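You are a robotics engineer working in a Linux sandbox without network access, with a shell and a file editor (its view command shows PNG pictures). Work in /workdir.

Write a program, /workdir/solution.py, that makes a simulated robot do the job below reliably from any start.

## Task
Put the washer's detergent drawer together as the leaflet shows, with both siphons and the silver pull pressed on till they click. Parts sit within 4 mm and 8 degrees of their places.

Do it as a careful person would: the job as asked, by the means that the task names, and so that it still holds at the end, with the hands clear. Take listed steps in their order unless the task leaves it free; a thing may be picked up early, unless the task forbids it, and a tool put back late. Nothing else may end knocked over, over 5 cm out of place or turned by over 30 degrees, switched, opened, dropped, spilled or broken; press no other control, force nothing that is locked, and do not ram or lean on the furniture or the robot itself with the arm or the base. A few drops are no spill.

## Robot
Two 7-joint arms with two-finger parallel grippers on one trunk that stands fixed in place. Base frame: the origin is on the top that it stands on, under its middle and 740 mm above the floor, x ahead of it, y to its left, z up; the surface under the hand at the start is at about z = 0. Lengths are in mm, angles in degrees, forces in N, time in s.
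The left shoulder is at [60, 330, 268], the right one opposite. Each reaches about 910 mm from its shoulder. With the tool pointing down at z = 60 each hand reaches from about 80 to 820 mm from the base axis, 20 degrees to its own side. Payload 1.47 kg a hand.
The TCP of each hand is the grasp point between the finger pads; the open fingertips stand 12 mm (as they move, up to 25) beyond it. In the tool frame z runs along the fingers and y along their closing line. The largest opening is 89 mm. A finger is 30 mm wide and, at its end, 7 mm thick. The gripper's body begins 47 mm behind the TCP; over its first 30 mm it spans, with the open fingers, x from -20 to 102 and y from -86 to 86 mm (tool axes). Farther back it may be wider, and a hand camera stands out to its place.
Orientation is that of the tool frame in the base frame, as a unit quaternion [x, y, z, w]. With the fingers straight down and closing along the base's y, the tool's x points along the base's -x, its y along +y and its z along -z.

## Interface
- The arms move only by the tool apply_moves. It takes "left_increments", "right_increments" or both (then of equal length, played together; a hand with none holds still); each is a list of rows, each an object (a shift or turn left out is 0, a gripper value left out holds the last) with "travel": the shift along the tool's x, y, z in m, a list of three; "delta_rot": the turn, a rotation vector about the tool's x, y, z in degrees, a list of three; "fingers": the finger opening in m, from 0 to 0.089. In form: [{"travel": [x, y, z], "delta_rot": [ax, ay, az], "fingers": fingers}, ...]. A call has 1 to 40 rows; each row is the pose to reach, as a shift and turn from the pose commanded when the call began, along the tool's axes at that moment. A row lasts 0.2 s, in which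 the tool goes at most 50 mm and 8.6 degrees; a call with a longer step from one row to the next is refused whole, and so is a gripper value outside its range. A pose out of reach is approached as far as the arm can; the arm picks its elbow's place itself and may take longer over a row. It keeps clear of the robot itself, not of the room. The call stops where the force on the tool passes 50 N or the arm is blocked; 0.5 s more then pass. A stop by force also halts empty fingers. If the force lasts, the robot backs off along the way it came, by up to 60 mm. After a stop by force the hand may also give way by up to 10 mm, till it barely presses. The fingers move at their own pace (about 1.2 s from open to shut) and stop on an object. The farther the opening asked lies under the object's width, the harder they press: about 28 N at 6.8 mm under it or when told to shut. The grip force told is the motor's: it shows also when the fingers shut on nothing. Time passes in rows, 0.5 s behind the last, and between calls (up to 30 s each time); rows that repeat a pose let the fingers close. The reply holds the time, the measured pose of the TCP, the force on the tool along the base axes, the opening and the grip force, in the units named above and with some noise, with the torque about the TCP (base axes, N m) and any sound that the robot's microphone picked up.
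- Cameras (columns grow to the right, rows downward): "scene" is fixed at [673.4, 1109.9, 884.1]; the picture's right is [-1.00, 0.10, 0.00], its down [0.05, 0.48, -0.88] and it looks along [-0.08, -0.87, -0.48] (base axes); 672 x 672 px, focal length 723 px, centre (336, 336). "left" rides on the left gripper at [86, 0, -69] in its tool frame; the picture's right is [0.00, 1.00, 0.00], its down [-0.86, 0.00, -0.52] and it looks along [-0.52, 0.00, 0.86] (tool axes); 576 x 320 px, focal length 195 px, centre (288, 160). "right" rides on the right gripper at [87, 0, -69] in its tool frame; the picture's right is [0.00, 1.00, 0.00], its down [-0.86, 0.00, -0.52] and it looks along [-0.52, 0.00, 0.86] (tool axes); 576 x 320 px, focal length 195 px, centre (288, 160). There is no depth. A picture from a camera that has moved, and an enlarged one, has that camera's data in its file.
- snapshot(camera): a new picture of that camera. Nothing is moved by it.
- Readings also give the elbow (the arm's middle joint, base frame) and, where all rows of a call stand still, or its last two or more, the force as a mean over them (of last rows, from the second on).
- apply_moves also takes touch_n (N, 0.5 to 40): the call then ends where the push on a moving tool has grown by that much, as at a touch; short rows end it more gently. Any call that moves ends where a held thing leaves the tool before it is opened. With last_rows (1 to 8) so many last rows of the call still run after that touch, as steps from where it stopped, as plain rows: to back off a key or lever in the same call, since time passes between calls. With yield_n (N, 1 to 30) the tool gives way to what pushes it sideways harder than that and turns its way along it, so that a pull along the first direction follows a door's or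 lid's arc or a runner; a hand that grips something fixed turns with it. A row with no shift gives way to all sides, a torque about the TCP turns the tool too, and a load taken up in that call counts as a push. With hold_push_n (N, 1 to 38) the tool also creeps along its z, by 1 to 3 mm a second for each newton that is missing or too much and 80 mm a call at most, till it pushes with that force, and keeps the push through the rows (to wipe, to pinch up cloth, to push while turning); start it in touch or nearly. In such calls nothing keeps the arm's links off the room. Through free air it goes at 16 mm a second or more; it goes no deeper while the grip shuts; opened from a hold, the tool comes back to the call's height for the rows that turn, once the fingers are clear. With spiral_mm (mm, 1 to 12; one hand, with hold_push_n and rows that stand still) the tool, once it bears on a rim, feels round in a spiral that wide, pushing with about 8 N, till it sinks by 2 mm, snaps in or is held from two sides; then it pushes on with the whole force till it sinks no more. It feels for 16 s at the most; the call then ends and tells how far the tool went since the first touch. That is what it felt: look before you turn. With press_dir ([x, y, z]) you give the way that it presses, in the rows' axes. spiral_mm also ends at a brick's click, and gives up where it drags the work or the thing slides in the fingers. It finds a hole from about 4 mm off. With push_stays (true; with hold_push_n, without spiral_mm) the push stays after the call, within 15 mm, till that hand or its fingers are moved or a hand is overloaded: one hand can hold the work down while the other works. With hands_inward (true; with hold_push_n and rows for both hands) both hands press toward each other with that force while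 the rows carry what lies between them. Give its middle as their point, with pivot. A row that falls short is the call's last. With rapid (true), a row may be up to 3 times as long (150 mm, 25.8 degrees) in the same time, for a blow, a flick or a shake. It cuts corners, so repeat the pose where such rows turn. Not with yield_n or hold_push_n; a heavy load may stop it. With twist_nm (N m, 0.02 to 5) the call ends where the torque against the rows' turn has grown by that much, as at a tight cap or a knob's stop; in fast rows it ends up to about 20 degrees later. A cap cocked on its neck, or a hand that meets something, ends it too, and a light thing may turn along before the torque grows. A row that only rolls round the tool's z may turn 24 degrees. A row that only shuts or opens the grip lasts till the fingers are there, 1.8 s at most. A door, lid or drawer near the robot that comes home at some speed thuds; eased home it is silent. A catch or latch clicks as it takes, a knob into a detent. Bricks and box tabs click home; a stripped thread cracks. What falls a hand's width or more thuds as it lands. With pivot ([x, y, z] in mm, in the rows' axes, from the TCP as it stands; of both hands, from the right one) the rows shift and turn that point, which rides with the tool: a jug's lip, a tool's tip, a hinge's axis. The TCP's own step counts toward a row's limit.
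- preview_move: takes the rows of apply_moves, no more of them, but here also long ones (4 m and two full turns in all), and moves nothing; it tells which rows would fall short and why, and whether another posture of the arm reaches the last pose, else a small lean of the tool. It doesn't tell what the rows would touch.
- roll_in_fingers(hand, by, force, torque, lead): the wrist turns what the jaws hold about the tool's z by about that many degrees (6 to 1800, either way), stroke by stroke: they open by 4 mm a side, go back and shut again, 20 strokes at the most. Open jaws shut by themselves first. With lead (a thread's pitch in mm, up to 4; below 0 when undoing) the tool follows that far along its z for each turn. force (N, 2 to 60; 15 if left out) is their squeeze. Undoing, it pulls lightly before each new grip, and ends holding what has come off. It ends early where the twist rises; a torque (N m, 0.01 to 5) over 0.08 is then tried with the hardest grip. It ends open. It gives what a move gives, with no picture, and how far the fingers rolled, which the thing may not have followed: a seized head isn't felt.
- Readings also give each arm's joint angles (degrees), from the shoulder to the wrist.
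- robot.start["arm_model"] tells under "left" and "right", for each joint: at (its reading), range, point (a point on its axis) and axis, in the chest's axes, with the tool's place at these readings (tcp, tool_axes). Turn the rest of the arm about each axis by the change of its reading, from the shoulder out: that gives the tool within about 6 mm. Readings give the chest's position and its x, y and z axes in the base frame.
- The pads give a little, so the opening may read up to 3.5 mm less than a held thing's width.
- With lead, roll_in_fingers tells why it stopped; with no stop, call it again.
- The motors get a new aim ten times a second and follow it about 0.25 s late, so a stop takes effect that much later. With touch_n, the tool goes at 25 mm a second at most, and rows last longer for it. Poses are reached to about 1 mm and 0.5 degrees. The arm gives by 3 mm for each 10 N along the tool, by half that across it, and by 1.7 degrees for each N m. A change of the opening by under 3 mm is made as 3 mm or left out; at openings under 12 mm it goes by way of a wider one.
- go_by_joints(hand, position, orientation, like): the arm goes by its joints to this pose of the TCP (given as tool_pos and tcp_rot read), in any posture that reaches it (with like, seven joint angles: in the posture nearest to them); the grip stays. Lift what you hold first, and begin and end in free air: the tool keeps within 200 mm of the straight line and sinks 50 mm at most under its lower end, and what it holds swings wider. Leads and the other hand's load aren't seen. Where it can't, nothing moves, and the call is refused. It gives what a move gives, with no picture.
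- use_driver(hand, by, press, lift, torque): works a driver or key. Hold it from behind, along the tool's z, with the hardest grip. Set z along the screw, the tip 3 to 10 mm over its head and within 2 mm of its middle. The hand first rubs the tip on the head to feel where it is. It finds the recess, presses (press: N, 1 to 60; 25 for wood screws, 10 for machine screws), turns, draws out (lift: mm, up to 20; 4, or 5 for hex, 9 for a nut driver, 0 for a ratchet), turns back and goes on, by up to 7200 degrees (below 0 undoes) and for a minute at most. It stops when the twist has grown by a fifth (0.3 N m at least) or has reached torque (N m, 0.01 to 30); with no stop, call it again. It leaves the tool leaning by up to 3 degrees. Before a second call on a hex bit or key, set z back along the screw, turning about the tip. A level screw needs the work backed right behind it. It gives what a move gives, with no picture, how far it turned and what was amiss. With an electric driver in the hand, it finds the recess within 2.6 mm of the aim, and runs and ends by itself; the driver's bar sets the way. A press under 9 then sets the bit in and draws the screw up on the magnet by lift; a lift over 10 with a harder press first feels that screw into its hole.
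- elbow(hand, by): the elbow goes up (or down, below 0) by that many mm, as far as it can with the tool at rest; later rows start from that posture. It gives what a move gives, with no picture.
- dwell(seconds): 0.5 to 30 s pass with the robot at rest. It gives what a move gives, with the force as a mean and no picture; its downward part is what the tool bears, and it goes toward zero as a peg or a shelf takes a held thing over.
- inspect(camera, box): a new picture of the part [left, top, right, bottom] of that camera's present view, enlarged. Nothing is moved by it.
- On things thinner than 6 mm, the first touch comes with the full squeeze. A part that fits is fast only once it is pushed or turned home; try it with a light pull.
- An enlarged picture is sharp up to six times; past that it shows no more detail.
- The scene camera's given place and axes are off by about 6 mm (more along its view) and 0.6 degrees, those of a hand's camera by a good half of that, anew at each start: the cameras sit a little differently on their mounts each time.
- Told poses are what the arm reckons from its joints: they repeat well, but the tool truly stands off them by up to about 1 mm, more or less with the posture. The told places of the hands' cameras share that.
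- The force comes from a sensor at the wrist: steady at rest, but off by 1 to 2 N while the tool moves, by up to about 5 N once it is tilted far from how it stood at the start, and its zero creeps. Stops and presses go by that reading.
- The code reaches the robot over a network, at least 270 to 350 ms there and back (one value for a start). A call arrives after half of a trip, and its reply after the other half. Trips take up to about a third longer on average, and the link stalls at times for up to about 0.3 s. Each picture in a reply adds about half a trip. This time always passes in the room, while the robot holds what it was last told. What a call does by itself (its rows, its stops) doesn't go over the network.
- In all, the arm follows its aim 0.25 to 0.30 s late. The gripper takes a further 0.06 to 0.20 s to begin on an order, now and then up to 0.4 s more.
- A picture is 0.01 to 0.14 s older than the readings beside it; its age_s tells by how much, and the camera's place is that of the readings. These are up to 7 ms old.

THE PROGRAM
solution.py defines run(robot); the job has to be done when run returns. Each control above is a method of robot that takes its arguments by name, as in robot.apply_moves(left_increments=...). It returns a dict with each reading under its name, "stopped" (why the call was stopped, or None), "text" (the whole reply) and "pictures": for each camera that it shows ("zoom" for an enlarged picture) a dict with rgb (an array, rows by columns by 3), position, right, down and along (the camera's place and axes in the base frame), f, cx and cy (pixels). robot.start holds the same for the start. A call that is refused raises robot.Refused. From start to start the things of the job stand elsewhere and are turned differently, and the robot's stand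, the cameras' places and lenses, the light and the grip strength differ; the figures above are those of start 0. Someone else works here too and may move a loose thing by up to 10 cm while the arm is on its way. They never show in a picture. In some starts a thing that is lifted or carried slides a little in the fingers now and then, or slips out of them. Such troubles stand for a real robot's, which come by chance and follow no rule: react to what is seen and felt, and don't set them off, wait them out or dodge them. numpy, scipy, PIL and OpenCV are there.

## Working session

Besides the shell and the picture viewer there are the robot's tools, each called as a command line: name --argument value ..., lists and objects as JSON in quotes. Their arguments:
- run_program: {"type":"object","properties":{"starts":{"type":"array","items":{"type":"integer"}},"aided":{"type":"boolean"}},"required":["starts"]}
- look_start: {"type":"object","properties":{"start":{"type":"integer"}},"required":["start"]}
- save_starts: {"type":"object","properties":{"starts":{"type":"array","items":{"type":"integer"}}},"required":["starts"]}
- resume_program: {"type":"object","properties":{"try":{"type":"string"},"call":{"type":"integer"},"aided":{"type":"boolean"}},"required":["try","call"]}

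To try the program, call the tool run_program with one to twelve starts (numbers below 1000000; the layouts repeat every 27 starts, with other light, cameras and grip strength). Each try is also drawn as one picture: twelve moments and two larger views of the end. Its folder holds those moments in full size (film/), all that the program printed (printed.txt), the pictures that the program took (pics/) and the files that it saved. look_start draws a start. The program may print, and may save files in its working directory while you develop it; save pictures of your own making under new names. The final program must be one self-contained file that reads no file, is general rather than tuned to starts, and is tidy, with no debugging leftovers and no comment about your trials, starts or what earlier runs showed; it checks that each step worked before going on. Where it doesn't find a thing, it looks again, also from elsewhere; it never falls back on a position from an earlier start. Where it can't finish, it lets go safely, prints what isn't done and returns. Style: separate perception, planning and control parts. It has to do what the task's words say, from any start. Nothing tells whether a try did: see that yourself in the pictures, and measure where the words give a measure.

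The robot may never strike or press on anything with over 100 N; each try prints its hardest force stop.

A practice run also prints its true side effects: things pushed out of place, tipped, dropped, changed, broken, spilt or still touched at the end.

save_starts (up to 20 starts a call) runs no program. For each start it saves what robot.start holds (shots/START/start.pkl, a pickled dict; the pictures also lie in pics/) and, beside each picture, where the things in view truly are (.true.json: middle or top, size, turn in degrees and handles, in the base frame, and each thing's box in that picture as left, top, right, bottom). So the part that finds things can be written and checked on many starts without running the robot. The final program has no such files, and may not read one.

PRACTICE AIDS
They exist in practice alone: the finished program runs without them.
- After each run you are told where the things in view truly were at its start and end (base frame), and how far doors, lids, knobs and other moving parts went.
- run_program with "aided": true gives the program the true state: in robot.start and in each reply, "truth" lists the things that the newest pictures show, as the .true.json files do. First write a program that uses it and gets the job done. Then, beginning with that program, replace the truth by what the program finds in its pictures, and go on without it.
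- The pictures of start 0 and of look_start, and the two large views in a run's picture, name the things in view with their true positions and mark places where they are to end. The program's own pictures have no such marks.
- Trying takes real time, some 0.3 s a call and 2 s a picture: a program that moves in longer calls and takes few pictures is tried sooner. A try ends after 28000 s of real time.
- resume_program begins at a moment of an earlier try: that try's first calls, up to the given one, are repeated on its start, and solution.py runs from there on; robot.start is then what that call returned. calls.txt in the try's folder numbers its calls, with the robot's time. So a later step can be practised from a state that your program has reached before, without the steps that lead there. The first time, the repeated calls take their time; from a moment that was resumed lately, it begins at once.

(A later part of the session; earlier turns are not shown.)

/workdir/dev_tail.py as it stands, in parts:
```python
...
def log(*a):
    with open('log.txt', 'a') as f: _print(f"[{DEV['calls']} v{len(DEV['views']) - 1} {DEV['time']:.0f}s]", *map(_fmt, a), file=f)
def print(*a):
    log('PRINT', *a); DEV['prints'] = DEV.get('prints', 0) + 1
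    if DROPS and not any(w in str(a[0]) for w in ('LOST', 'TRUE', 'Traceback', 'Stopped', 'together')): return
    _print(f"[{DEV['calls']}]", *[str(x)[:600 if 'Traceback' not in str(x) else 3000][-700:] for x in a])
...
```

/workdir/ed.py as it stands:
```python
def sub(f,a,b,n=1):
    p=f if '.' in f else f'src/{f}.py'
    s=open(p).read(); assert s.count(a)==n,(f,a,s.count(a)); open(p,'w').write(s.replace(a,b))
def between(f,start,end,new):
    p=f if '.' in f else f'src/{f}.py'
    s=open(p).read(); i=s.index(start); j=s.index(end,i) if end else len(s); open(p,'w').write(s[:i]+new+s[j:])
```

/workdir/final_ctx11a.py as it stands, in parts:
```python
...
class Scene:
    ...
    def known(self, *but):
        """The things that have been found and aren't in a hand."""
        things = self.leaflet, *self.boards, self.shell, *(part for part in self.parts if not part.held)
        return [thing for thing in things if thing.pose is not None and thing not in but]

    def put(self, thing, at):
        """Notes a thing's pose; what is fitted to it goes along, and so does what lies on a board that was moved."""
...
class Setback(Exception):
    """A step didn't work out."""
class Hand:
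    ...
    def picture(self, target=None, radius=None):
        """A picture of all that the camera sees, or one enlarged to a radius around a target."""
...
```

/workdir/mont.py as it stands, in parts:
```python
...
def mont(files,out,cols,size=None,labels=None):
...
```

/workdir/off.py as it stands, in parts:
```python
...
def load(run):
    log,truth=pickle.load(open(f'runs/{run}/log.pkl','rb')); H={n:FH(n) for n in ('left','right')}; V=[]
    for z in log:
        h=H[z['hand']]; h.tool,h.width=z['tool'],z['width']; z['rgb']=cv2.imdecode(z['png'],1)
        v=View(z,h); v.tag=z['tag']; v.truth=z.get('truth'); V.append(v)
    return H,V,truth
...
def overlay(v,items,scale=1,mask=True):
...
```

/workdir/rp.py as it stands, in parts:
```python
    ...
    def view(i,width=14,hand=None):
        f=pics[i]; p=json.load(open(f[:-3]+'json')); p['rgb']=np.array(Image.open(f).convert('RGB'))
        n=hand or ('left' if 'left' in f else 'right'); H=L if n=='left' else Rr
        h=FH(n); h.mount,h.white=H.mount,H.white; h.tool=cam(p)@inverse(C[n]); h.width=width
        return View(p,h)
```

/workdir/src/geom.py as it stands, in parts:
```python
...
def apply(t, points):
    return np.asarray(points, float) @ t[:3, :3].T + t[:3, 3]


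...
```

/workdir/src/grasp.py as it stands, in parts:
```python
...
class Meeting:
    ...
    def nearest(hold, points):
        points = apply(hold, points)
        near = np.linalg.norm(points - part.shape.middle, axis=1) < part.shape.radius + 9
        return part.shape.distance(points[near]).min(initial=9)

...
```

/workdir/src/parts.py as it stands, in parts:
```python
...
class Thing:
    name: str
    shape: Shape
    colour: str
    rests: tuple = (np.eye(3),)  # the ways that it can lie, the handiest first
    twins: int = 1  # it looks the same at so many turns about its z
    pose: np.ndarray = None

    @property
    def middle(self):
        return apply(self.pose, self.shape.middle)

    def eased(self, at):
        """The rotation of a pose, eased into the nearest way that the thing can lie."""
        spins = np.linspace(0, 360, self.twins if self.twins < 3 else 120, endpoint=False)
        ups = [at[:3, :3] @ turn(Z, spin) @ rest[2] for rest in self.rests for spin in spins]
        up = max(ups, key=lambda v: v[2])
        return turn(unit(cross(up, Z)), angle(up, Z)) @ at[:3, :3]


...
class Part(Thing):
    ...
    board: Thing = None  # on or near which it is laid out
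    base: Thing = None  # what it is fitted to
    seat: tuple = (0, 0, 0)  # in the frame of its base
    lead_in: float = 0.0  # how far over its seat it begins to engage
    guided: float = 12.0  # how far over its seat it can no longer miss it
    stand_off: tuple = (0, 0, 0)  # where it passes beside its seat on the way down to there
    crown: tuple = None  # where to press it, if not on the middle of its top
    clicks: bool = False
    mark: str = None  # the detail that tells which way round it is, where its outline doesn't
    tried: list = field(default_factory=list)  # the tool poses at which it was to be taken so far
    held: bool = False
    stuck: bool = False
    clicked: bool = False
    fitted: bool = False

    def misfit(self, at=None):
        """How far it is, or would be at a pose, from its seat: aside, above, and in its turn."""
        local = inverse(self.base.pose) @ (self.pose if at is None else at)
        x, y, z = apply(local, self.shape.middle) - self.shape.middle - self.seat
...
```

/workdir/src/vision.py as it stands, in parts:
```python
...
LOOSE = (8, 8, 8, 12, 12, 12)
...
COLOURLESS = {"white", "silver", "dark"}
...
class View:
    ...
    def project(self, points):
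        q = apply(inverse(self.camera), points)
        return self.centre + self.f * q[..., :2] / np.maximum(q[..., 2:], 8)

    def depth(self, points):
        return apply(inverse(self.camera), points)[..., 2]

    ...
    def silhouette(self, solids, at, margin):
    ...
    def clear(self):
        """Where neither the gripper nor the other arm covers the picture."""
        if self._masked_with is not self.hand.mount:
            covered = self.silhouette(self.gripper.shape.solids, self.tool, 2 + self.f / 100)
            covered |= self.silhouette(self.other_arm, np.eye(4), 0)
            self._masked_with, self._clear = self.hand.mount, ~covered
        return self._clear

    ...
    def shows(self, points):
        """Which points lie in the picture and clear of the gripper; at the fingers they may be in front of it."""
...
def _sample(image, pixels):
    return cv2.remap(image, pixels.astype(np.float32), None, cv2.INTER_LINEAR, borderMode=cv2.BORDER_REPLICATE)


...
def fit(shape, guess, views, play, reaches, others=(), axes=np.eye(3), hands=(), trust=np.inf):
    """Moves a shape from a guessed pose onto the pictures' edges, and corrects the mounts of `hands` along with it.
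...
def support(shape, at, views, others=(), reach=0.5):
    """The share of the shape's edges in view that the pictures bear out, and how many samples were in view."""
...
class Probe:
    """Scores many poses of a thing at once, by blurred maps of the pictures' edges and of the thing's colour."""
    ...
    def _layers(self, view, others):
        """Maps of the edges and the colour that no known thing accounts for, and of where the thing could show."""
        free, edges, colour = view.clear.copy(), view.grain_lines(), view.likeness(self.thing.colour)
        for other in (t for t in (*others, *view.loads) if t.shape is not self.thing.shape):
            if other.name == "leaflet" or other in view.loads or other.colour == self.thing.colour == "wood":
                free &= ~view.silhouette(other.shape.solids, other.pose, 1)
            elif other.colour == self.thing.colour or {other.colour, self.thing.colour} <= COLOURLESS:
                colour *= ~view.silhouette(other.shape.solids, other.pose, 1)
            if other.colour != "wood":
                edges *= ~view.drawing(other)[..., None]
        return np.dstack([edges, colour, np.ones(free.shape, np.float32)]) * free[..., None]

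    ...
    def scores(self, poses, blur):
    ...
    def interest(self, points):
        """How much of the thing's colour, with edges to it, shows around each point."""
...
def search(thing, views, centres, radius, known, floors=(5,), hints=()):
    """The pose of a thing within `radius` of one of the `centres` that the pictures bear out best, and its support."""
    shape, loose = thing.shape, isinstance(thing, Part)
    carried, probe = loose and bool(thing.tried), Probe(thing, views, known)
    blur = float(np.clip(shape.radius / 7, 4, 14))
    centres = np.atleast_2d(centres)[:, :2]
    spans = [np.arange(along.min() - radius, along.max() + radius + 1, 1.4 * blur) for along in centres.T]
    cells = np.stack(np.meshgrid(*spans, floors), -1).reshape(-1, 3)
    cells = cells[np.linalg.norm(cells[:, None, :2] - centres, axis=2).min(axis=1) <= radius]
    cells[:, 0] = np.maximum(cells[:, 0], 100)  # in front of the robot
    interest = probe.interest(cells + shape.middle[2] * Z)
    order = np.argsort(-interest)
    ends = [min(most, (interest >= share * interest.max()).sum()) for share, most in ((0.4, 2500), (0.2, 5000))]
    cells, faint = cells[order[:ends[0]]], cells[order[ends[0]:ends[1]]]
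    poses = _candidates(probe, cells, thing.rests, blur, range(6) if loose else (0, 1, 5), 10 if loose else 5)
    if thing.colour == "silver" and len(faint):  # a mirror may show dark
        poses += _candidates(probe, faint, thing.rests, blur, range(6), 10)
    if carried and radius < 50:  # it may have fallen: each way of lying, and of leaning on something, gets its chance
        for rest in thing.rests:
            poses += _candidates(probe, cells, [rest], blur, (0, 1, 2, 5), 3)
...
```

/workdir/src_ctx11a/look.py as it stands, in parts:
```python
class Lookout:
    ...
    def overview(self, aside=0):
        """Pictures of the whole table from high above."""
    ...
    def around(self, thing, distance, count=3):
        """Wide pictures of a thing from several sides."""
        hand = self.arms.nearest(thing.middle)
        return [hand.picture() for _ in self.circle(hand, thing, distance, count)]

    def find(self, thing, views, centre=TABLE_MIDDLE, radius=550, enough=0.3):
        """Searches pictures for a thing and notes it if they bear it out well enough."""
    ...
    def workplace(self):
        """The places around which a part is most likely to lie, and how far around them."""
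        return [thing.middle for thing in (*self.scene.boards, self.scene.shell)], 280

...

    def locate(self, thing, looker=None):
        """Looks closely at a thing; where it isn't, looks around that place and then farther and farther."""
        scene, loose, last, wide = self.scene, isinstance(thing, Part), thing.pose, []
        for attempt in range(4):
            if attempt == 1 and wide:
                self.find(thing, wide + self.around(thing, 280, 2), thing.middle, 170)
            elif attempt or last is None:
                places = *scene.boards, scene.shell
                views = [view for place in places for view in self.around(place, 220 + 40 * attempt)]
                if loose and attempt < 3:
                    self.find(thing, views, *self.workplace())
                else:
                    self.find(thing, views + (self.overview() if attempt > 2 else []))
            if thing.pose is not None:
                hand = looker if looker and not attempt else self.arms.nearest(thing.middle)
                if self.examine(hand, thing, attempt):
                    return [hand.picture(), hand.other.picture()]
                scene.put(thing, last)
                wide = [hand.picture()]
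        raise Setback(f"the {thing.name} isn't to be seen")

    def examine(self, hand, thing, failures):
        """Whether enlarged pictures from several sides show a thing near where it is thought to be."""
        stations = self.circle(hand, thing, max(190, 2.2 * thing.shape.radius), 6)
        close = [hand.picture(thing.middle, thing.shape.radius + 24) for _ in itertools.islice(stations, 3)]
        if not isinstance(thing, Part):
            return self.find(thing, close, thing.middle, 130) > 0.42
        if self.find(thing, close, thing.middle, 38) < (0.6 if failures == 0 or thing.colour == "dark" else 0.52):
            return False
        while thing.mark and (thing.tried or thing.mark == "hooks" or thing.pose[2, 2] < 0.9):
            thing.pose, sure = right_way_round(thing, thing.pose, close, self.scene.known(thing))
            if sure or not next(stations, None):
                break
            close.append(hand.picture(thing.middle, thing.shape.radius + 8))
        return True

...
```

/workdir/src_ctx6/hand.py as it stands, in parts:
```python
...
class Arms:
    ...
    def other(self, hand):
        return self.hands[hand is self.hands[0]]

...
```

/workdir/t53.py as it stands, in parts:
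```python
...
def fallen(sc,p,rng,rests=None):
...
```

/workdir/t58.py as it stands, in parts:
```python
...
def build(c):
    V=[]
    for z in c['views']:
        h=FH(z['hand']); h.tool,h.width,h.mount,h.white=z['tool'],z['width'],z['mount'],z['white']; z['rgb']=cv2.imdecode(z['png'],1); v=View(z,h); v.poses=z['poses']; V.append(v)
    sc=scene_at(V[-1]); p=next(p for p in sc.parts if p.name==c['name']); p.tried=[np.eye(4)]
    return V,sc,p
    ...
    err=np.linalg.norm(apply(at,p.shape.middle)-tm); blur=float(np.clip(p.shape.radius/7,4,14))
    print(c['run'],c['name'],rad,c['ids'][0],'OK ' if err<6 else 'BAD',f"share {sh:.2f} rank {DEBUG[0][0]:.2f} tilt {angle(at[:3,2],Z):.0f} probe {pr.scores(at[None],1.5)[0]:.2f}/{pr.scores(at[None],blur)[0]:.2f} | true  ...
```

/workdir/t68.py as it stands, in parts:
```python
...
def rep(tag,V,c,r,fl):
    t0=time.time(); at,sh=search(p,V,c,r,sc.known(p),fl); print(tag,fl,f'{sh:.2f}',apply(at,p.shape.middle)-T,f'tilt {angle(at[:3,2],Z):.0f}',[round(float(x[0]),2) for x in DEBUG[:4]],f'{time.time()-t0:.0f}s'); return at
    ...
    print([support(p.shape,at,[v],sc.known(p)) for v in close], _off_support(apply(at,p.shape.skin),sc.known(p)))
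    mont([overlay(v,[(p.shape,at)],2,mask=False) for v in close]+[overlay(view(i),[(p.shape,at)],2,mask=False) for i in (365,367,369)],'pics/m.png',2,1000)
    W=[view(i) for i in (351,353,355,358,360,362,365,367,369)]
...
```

```bash
cd /workdir && export OMP_NUM_THREADS=1 OPENBLAS_NUM_THREADS=1 && ls runs/031_start1022/pics | grep png | awk -F_ '$1>320 && $1<470' | tr '\n' ' '; cat > t71.py <<'EOF'
__name__='x'
exec(open('t68.py').read())
ids=[i for i in pics if 333<i<340 or 430<i<440]
print(ids)
A1=[view(i) for i in ids if i<340]; A2=[view(i) for i in ids if i>430]
C0=[view(i) for i in (329,331,333)]; C1=[view(i) for i in (340,342,346)]
W=[view(i) for i in (351,353,355,358,360,362,365,367,369)]
c=np.array([455,-110,85.])
rep('close0',C0,c,38,(4,40))
for V in (A1,A2,W[-3:]): rep('around',V,c,170,(4,40))
rep('wide',W,[t.middle for t in (*sc.boards,shell)],280,(4,))
rep('wide',W,[t.middle for t in (*sc.boards,shell)],280,(4,40))
EOF
python t71.py | tail -7
python - <<'EOF'
exec(open('ed.py').read())
sub('vision','''        for other in (t for t in (*others, *view.loads) if t.shape is not self.thing.shape):
            if other.name == "leaflet" or other in view.loads or other.colour == self.thing.colour == "wood":
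                free &= ~view.silhouette(other.shape.solids, other.pose, 1)
            elif other.colour == self.thing.colour or {other.colour, self.thing.colour} <= COLOURLESS:
''','''        for other in (t for t in (*others, *view.loads) if t.shape is not self.thing.shape):
            colours, may_hold_it = {other.colour, self.thing.colour}, other.name == "shell" and self.thing.carried
            if other.name == "leaflet" or other in view.loads or colours == {"wood"}:
                free &= ~view.silhouette(other.shape.solids, other.pose, 1)
            elif len(colours) == 1 or (colours <= COLOURLESS and not may_hold_it):
''')
sub('vision','''    shape, loose = thing.shape, isinstance(thing, Part)
    carried, probe = loose and bool(thing.tried), Probe(thing, views, known)
''','''    shape, loose, carried, probe = thing.shape, isinstance(thing, Part), thing.carried, Probe(thing, views, known)
''')
sub('parts','''    pose: np.ndarray = None

    @property
    def middle(self):
        return apply(self.pose, self.shape.middle)
''','''    pose: np.ndarray = None
    tried: list = field(default_factory=list)  # the tool poses at which it was to be taken so far
    ghosts: list = field(default_factory=list)  # where it seemed to be from afar, but wasn't seen from close by

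    @property
    def middle(self):
        return apply(self.pose, self.shape.middle)

    @property
    def carried(self):
        return bool(self.tried)
''')
sub('parts','''    mark: str = None  # the detail that tells which way round it is, where its outline doesn't
    tried: list = field(default_factory=list)  # the tool poses at which it was to be taken so far
''','''    mark: str = None  # the detail that tells which way round it is, where its outline doesn't
''')
EOF
python t71.py | tail -7
```

```text
329_zoom.png 331_zoom.png 333_zoom.png 334_right.png 336_right.png 338_right.png 340_zoom.png 342_zoom.png 346_zoom.png 347_right.png 351_left.png 353_left.png 355_left.png 358_right.png 360_right.png 362_right.png 365_right.png 367_right.png 369_right.png 371_zoom.png 373_zoom.png 375_zoom.png 376_right.png 381_left.png 383_left.png 385_left.png 388_right.png 390_right.png 392_right.png 394_right.png 396_right.png 398_right.png 402_left.png 404_left.png 406_left.png 409_right.png 411_right.png 413_right.png 418_zoom.png 420_zoom.png 422_zoom.png 423_left.png 426_zoom.png 428_zoom.png 430_zoom.png 431_right.png 433_right.png 435_right.png 440_zoom.png 442_zoom.png 444_zoom.png 445_left.png 447_left.png 449_left.png 451_left.png 454_right.png 456_right.png 458_right.png 460_right.png 463_right.png 465_right.png 469_zoom.png [334, 336, 338, 431, 433, 435]
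close0 (4, 40) 0.51 [-10.57  23.37  -4.53] tilt 42 [1.41, 1.4, 1.38, 1.34] 2s
around (4, 40) 0.50 [125.64 -73.82  -0.09] tilt 10 [1.62, 1.59, 1.58, 1.58] 2s
around (4, 40) 0.48 [ 36.84 196.16 -12.97] tilt 58 [1.53, 1.51, 1.51, 1.51] 2s
around (4, 40) 0.75 [ 41.84 -80.     1.05] tilt 22 [1.81, 1.81, 1.8, 1.79] 1s
wide (4,) 0.36 [189.23 306.21  -5.71] tilt 7 [1.46, 1.46, 1.46, 1.45] 11s
wide (4, 40) 0.30 [-13.07   5.49   6.58] tilt 4 [1.11, 1.11, 1.09, 1.07] 8s
[334, 336, 338, 431, 433, 435]
close0 (4, 40) 0.67 [ 1.47 -0.01  0.06] tilt 88 [1.91, 1.91, 1.9, 1.73] 3s
around (4, 40) 0.50 [  7.57 -69.37  -6.63] tilt 86 [1.65, 1.6, 1.59, 1.59] 3s
around (4, 40) 0.49 [ 20.97 197.59  -9.04] tilt 50 [1.63, 1.55, 1.55, 1.55] 3s
around (4, 40) 0.72 [ 49.69 -79.27  -2.22] tilt 78 [1.84, 1.83, 1.82, 1.8] 3s
wide (4,) 0.44 [ 11.39 -77.29  -8.87] tilt 92 [1.31, 1.23, 1.23, 1.23] 9s
wide (4, 40) 0.30 [-13.07   5.49   6.58] tilt 4 [1.23, 1.23, 1.21, 1.19] 8s
```

```bash
cd /workdir && export OMP_NUM_THREADS=1 OPENBLAS_NUM_THREADS=1 && cat > t71.py <<'EOF'
__name__='x'
exec(open('t68.py').read())
ids=[i for i in pics if 333<i<340 or 430<i<440]
A1=[view(i) for i in ids if i<340]; A2=[view(i) for i in ids if i>430]
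W=[view(i) for i in (351,353,355,358,360,362,365,367,369)]
c=np.array([455,-110,85.])
tt=rep('close',close,T,38,(4,40)); ims=[]
for V in (A1,A2,W[-3:]):
    at=rep('around',V,c,170,(4,40)); pr=Probe(p,V,sc.known(p))
    for q in (at,fit(p.shape,tt,V,LOOSE,(1,0.7,0.5),sc.known(p))):
        s,n=support(p.shape,q,V,sc.known(p)); print(f'   share {s:.2f} n {n:.0f} probe',[round(float(pr.scores(q[None],b)[0]),2) for b in (1.5,3,6)],f'rank {(s+pr.scores(q[None],1.5)[0])*(n+1)**.1:.2f}', pr.interest(apply(q,[p.shape.middle])))
    ims+=[overlay(V[1],[(p.shape,at)],2,mask=False)]
    l=pr.layers[1]; ims+=[Image.fromarray(cv2.resize(np.uint8(255*np.dstack([np.hypot(l[...,0],l[...,1]).clip(0,1),l[...,2]*0.5,0.3*l[...,3]])),None,fx=2,fy=2))]
mont(ims,'pics/m.png',2,1000)
EOF
python t71.py | tail -10
```

```text
close (4, 40) 0.72 [ 1.41  0.13 -0.3 ] tilt 92 [2.12, 2.12, 2.12, 2.12] 3s
around (4, 40) 0.50 [  7.57 -69.37  -6.63] tilt 86 [1.65, 1.6, 1.59, 1.59] 3s
   share 0.50 n 336 probe [0.37, 0.45, 0.51] rank 1.57 [0.22]
   share 0.62 n 452 probe [0.2, 0.21, 0.21] rank 1.52 [0.34]
around (4, 40) 0.49 [ 20.97 197.59  -9.04] tilt 50 [1.63, 1.55, 1.55, 1.55] 3s
   share 0.49 n 390 probe [0.4, 0.41, 0.52] rank 1.63 [0.25]
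   share 0.61 n 440 probe [0.25, 0.27, 0.29] rank 1.58 [0.3]
around (4, 40) 0.72 [ 49.69 -79.27  -2.22] tilt 78 [1.84, 1.83, 1.82, 1.8] 3s
   share 0.72 n 158 probe [0.39, 0.51, 0.53] rank 1.84 [0.15]
   share 0.59 n 436 probe [0.27, 0.32, 0.33] rank 1.58 [0.32]
```

View /workdir/pics/m.png

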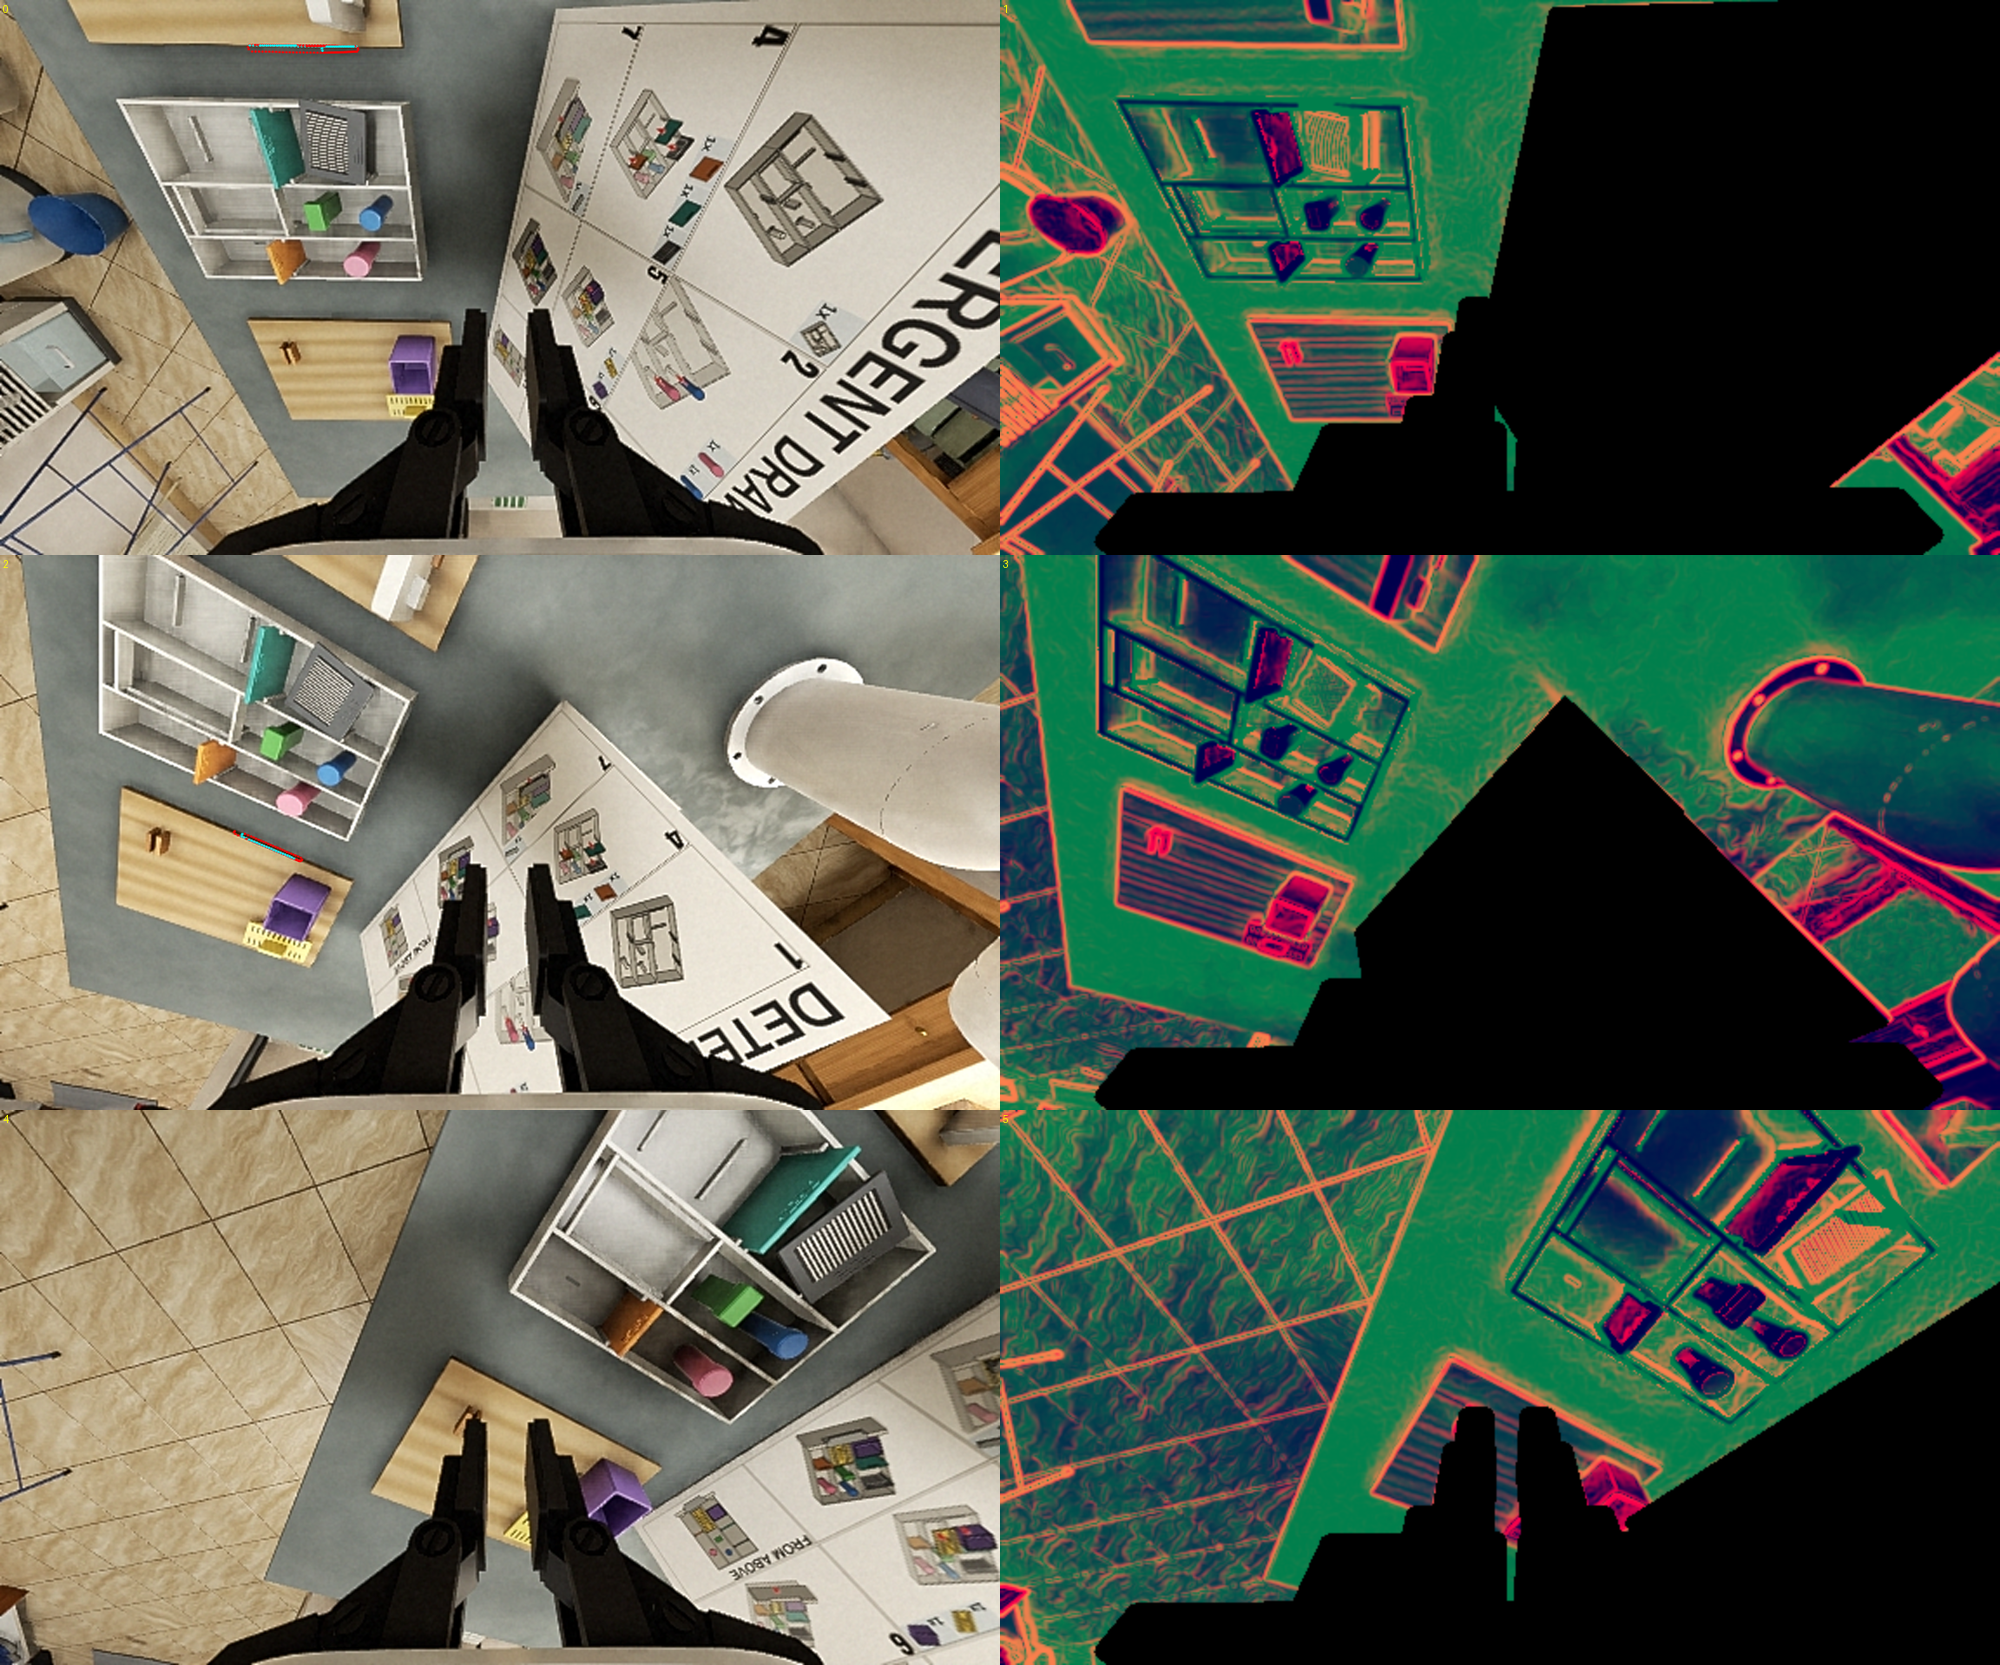

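```bash
cd /workdir && export OMP_NUM_THREADS=1 OPENBLAS_NUM_THREADS=1 && cat o0.txt o1.txt | sort -n; python - <<'EOF'
exec(open('ed.py').read())
sub('vision','''            if other.colour != "wood":
                edges''','''            if other.colour != "wood" or self.thing.carried:
                edges''')
EOF
python t71.py | tail -10; pgrep -af t47
```

```text
 0 l10       lP16(19s) l3        r5       
 1 l12       l12       l4        r5       
 2 l11       l12       lP21(18s) rP14(14s)
 3 l13       l11       l5        r6       
 4 l12       lP28(33s) l3        l11      
 5 l15(47s)  l12       l3        r4       
 6 l12       l12       l6        rP20(60s)
 7 lP14      lP14(34s) l3        r6       
 8 l14       lP13(17s) lP22(22s) r5       
 9 lP13      l13       lP19(63s) r7       
11 l13       lP13      l3        r5       
13 l13       l12       lP21(117s) r6       
15 l13       lP14(13s) l4        r5       
17 l12       lP15      l3        rP26     
19 lP15(19s) lP14(23s) l3        rP16(26s)
21 l11       lP14(47s) lP23(61s) r5       
23 l13       l13       l3        r6       
close (4, 40) 0.72 [ 1.41  0.13 -0.3 ] tilt 92 [2.12, 2.12, 2.12, 2.12] 3s
around (4, 40) 0.55 [ -17.15 -108.91    2.34] tilt 91 [1.51, 1.5, 1.5, 1.49] 2s
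   share 0.55 n 216 probe [0.28, 0.35, 0.34] rank 1.43 [0.15]
   share 0.62 n 452 probe [0.2, 0.21, 0.21] rank 1.52 [0.34]
around (4, 40) 0.31 [-14.18   4.33   7.26] tilt 4 [1.28, 1.27, 1.27, 1.26] 3s
   share 0.31 n 388 probe [0.09, 0.09, 0.11] rank 0.73 [0.26]
   share 0.61 n 440 probe [0.25, 0.27, 0.29] rank 1.58 [0.3]
around (4, 40) 0.63 [1.11 0.5  1.04] tilt 94 [1.76, 1.75, 1.75, 1.74] 2s
   share 0.63 n 434 probe [0.28, 0.32, 0.34] rank 1.68 [0.32]
   share 0.59 n 436 probe [0.27, 0.32, 0.33] rank 1.58 [0.32]
27965 timeout 900 python t47.py src_ctx11a 0 0,1,2,9
```

```bash
cd /workdir && export OMP_NUM_THREADS=1 OPENBLAS_NUM_THREADS=1 && python - <<'EOF'
exec(open('ed.py').read())
sub('vision','''    cells = cells[np.linalg.norm(cells[:, None, :2] - centres, axis=2).min(axis=1) <= radius]
''','''    cells = cells[np.linalg.norm(cells[:, None, :2] - centres, axis=2).min(axis=1) <= radius]
    for ghost in thing.ghosts[-4:] if radius > 150 else ():
        cells = cells[np.linalg.norm((cells - ghost)[:, :2], axis=1) > 35]
''')
between('look','    def locate(self','    def examine(','''    def locate(self, thing, looker=None):
        """Looks closely at a thing; where it isn't, looks around that place and then farther and farther."""
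        scene, loose, last = self.scene, isinstance(thing, Part), thing.pose
        for attempt in range(4):
            if attempt == 1 and last is not None:
                self.find(thing, self.around(thing, 260), thing.middle, 170)
            elif attempt or last is None:
                places = *scene.boards, scene.shell
                views = [view for place in places for view in self.around(place, 220 + 40 * attempt)]
                if loose and attempt < 3:
                    self.find(thing, views, *self.workplace())
                else:
                    self.find(thing, views + (self.overview() if attempt > 2 else []))
            if thing.pose is not None and (not attempt or thing.pose is not last):
                hand, seeming = looker if looker and not attempt else self.arms.nearest(thing.middle), thing.middle
                if self.examine(hand, thing, attempt):
                    thing.ghosts.clear()
                    return [hand.picture(), hand.other.picture()]
                thing.ghosts += [seeming] * (loose and thing.pose is not last)
                scene.put(thing, last)
        raise Setback(f"the {thing.name} isn't to be seen")

''')
EOF
git diff --no-index --stat src_ctx11a src | tail -8; sed -n '/def locate/,/def recheck/p' src/look.py
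```

```text
    def locate(self, thing, looker=None):
        """Looks closely at a thing; where it isn't, looks around that place and then farther and farther."""
        scene, loose, last = self.scene, isinstance(thing, Part), thing.pose
        for attempt in range(4):
            if attempt == 1 and last is not None:
                self.find(thing, self.around(thing, 260), thing.middle, 170)
            elif attempt or last is None:
                places = *scene.boards, scene.shell
                views = [view for place in places for view in self.around(place, 220 + 40 * attempt)]
                if loose and attempt < 3:
                    self.find(thing, views, *self.workplace())
                else:
                    self.find(thing, views + (self.overview() if attempt > 2 else []))
            if thing.pose is not None and (not attempt or thing.pose is not last):
                hand, seeming = looker if looker and not attempt else self.arms.nearest(thing.middle), thing.middle
                if self.examine(hand, thing, attempt):
                    thing.ghosts.clear()
                    return [hand.picture(), hand.other.picture()]
                thing.ghosts += [seeming] * (loose and thing.pose is not last)
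                scene.put(thing, last)
        raise Setback(f"the {thing.name} isn't to be seen")

    def examine(self, hand, thing, failures):
        """Whether enlarged pictures from several sides show a thing near where it is thought to be."""
        stations = self.circle(hand, thing, max(190, 2.2 * thing.shape.radius), 6)
        close = [hand.picture(thing.middle, thing.shape.radius + 24) for _ in itertools.islice(stations, 3)]
        if not isinstance(thing, Part):
            return self.find(thing, close, thing.middle, 130) > 0.42
        if self.find(thing, close, thing.middle, 38) < (0.6 if failures == 0 or thing.colour == "dark" else 0.52):
            return False
        while thing.mark and (thing.tried or thing.mark == "hooks" or thing.pose[2, 2] < 0.9):
            thing.pose, sure = right_way_round(thing, thing.pose, close, self.scene.known(thing))
            if sure or not next(stations, None):
                break
            close.append(hand.picture(thing.middle, thing.shape.radius + 8))
        return True

    def recheck(self, views, things):bash: git: command not found
```

```bash
cd /workdir && export OMP_NUM_THREADS=1 OPENBLAS_NUM_THREADS=1 && pkill -f "t47.py"; sleep 1; pkill -f "t47.py"; cat o0.txt | sort -n | tail -4; (SRC=src_ctx11a timeout 1500 python t58b.py '' 38,170,280 > f_old.txt 2>&1 & SRC=src timeout 1500 python t58b.py '' 38,170,280 > f_new.txt 2>&1; wait); for f in f_old.txt f_new.txt; do grep -c OK $f; grep BAD $f | cut -c1-200; done
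```

```text
 8 l14       lP13(17s) lP22(22s) r5       
10 l14(24s)  l13       lP22(25s) l11      
12 l12       l13       l4        r6       
14 l13       l10       l4        r7       
136
019_start10 dark sieve 170 200 BAD share 0.40 rank 1.51 tilt 5 probe 0.31/0.40 | true tilt 4 z 33 share 0.56 n 383 probe 0.30/0.39 rank 1.57 3s
026_start27 dark sieve 170 162 BAD share 0.72 rank 2.06 tilt 67 probe 0.48/0.61 | true tilt 68 z 11 share 0.47 n 400 probe 0.36/0.40 rank 1.50 3s
026_start41 dark sieve 170 196 BAD share 0.71 rank 1.89 tilt 5 probe 0.42/0.52 | true tilt 92 z 3 share 0.39 n 407 probe 0.18/0.21 rank 1.03 3s
026_start41 dark sieve 280 202 BAD share 0.28 rank 1.28 tilt 2 probe 0.26/0.33 | true tilt 90 z 3 share 0.46 n 504 probe 0.13/0.16 rank 1.11 10s
026_start41 silver pull 170 447 BAD share 0.64 rank 1.83 tilt 95 probe 0.31/0.37 | true tilt 175 z 11 share 0.54 n 480 probe 0.31/0.35 rank 1.56 4s
026_start44 dark sieve 38 159 BAD share 0.53 rank 1.75 tilt 2 probe 0.14/0.17 | true tilt 89 z 6 share 0.64 n 300 probe 0.28/0.21 rank 1.64 3s
026_start44 dark sieve 170 162 BAD share 0.53 rank 1.74 tilt 19 probe 0.41/0.51 | true tilt 89 z 6 share 0.62 n 290 probe 0.26/0.30 rank 1.56 3s
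026_start44 dark sieve 280 168 BAD share 0.41 rank 1.28 tilt 1 probe -0.01/-0.03 | true tilt 89 z 6 share 0.54 n 497 probe 0.13/0.18 rank 1.25 10s
136
019_start10 dark sieve 170 200 BAD share 0.36 rank 1.22 tilt 73 probe 0.30/0.44 | true tilt 4 z 33 share 0.56 n 383 probe 0.22/0.28 rank 1.42 4s
026_start27 dark sieve 170 162 BAD share 0.50 rank 1.53 tilt 75 probe 0.33/0.52 | true tilt 68 z 11 share 0.47 n 400 probe 0.26/0.27 rank 1.32 4s
026_start27 dark sieve 280 168 BAD share 0.40 rank 1.21 tilt 20 probe 0.22/0.30 | true tilt 74 z 11 share 0.52 n 981 probe 0.21/0.25 rank 1.45 12s
026_start41 dark sieve 170 196 BAD share 0.51 rank 1.32 tilt 113 probe 0.28/0.39 | true tilt 92 z 3 share 0.39 n 407 probe 0.20/0.24 rank 1.08 3s
026_start41 dark sieve 280 202 BAD share 0.51 rank 1.49 tilt 4 probe 0.16/0.24 | true tilt 90 z 3 share 0.46 n 504 probe 0.16/0.21 rank 1.16 13s
026_start41 silver pull 170 447 BAD share 0.64 rank 1.83 tilt 95 probe 0.31/0.37 | true tilt 175 z 11 share 0.54 n 480 probe 0.31/0.35 rank 1.56 4s
026_start44 dark sieve 170 162 BAD share 0.86 rank 1.84 tilt 85 probe 0.29/0.41 | true tilt 89 z 6 share 0.62 n 290 probe 0.27/0.31 rank 1.59 2s
026_start44 dark sieve 280 168 BAD share 0.41 rank 1.39 tilt 1 probe 0.05/0.03 | true tilt 89 z 6 share 0.54 n 497 probe 0.18/0.21 rank 1.33 13s
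```

```bash
cd /workdir && export OMP_NUM_THREADS=1 OPENBLAS_NUM_THREADS=1 && cat > t72.py <<'EOF'
__name__='x'
exec(open('t58b.py').read())
cases=[c for c in pickle.load(open('sets/fallen.pkl','rb')) if c['name'] in ('dark sieve','silver pull') and c['rad']>100]
for c in cases[int(sys.argv[1])::2]:
    V,sc,p=build(c); tm=apply(c['true'],p.shape.middle); rad=c['rad']; centre=p.middle if rad<200 else [t.middle for t in (*sc.boards,sc.shell)]
    if rad<200 and np.linalg.norm((tm-p.middle)[:2])>rad: continue
    out=[]
    for k in range(6):
        at,sh=search(p,V,centre,rad,sc.known(p),(4,40) if rad<200 else (4,),[p.pose]); m=apply(at,p.shape.middle)
        e=np.linalg.norm((m-tm)[:2]); out.append(f'{e:.0f}({sh:.2f})')
        if e<30: break
        p.ghosts.append(m)
    print(c['run'],c['name'],rad,*out,flush=True)
EOF
python t72.py 0 > o0.txt & python t72.py 1 > o1.txt; wait; cat o0.txt o1.txt
```

```text
019_start10 dark sieve 170 112(0.36) 89(0.44) 139(0.39) 204(0.43) 141(0.42) 117(0.34)
019_start4 silver pull 170 4(0.72)
026_start27 dark sieve 170 206(0.50) 104(0.46) 130(0.67) 126(0.45) 197(0.30) 196(0.28)
026_start41 dark sieve 170 260(0.51) 65(0.42) 49(0.36) 37(0.35) 30(0.36)
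026_start41 silver pull 170 6(0.64)
026_start44 dark sieve 280 8(0.41)
019_start10 dark sieve 280 1(0.61)
019_start5 silver pull 170 2(0.61)
026_start27 dark sieve 280 220(0.40) 0(0.52)
026_start41 dark sieve 280 155(0.51) 167(0.28) 167(0.28) 167(0.28) 167(0.28) 154(0.51)
026_start44 dark sieve 170 91(0.86) 1(0.62)
```

```bash
cd /workdir && export OMP_NUM_THREADS=1 OPENBLAS_NUM_THREADS=1 && cat > t73.py <<'EOF'
__name__='x'
exec(open('t58b.py').read())
def stripes(v):
    g=np.log(v.rgb.astype(np.float32).mean(axis=2)+20)
    fine=np.abs(g-cv2.GaussianBlur(g,(0,0),1.5))
    e=cv2.GaussianBlur(fine,(0,0),1.0)
    return cv2.morphologyEx(e,cv2.MORPH_OPEN,np.ones((7,7),np.uint8))
cases=[c for c in pickle.load(open('sets/fallen.pkl','rb')) if c['name'] in ('dark sieve',) and c['rad']>100]
ims=[]
for c in cases:
    V,sc,p=build(c); tm=apply(c['true'],p.shape.middle)
    VV=sorted([v for v in V if v.shows(tm[None])[0]],key=lambda v:v.depth(tm))
    vals=[]
    for v in VV:
        P=apply(c['true'],[(x,0,z) for x in (-12,0,12) for z in (14,26)]); S=stripes(v)
        vals.append(f'{v.depth(tm):.0f}:{_sample(S,v.project(P)[None]).mean():.3f}/{np.percentile(S[v.clear],99):.3f}')
    print(c['run'],c['rad'],*vals)
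    if c['rad']==170:
      for v in VV[:3]:
        x,y=v.project(tm).astype(int); S=stripes(v); crop=lambda a:cv2.getRectSubPix(a,(140,100),(float(x),float(y)))
        ims.append(Image.fromarray(cv2.resize(np.hstack([crop(v.rgb),np.uint8(np.repeat(crop(S)[...,None]*2500,3,2).clip(0,255))]),None,fx=2.4,fy=2.4,interpolation=cv2.INTER_NEAREST)))
mont(ims,'pics/m.png',3,660)
EOF
python t73.py
```

```text
019_start10 170 235:0.046/0.136 295:0.079/0.221 351:0.088/0.098
019_start10 280 178:0.064/0.083 202:0.044/0.130 223:0.044/0.120 414:0.031/0.101 628:0.048/0.074
026_start27 170 277:0.011/0.107 352:0.019/0.097 362:0.005/0.096
026_start27 280 226:0.075/0.097 256:0.032/0.089 282:0.042/0.078 293:0.015/0.078 342:0.075/0.161 343:0.099/0.159 361:0.100/0.137 413:0.124/0.155 533:0.143/0.134
026_start41 170 368:0.163/0.196 409:0.163/0.258 426:0.046/0.138
026_start41 280 216:0.121/0.133 291:0.019/0.087 291:0.021/0.079 300:0.070/0.108 355:0.016/0.091 393:0.010/0.088 394:0.022/0.080 503:0.070/0.088
026_start44 170 272:0.082/0.136 334:0.058/0.202 336:0.039/0.123
026_start44 280 161:0.168/0.165 291:0.114/0.140 293:0.057/0.145 352:0.047/0.150 352:0.049/0.125 396:0.037/0.145
```

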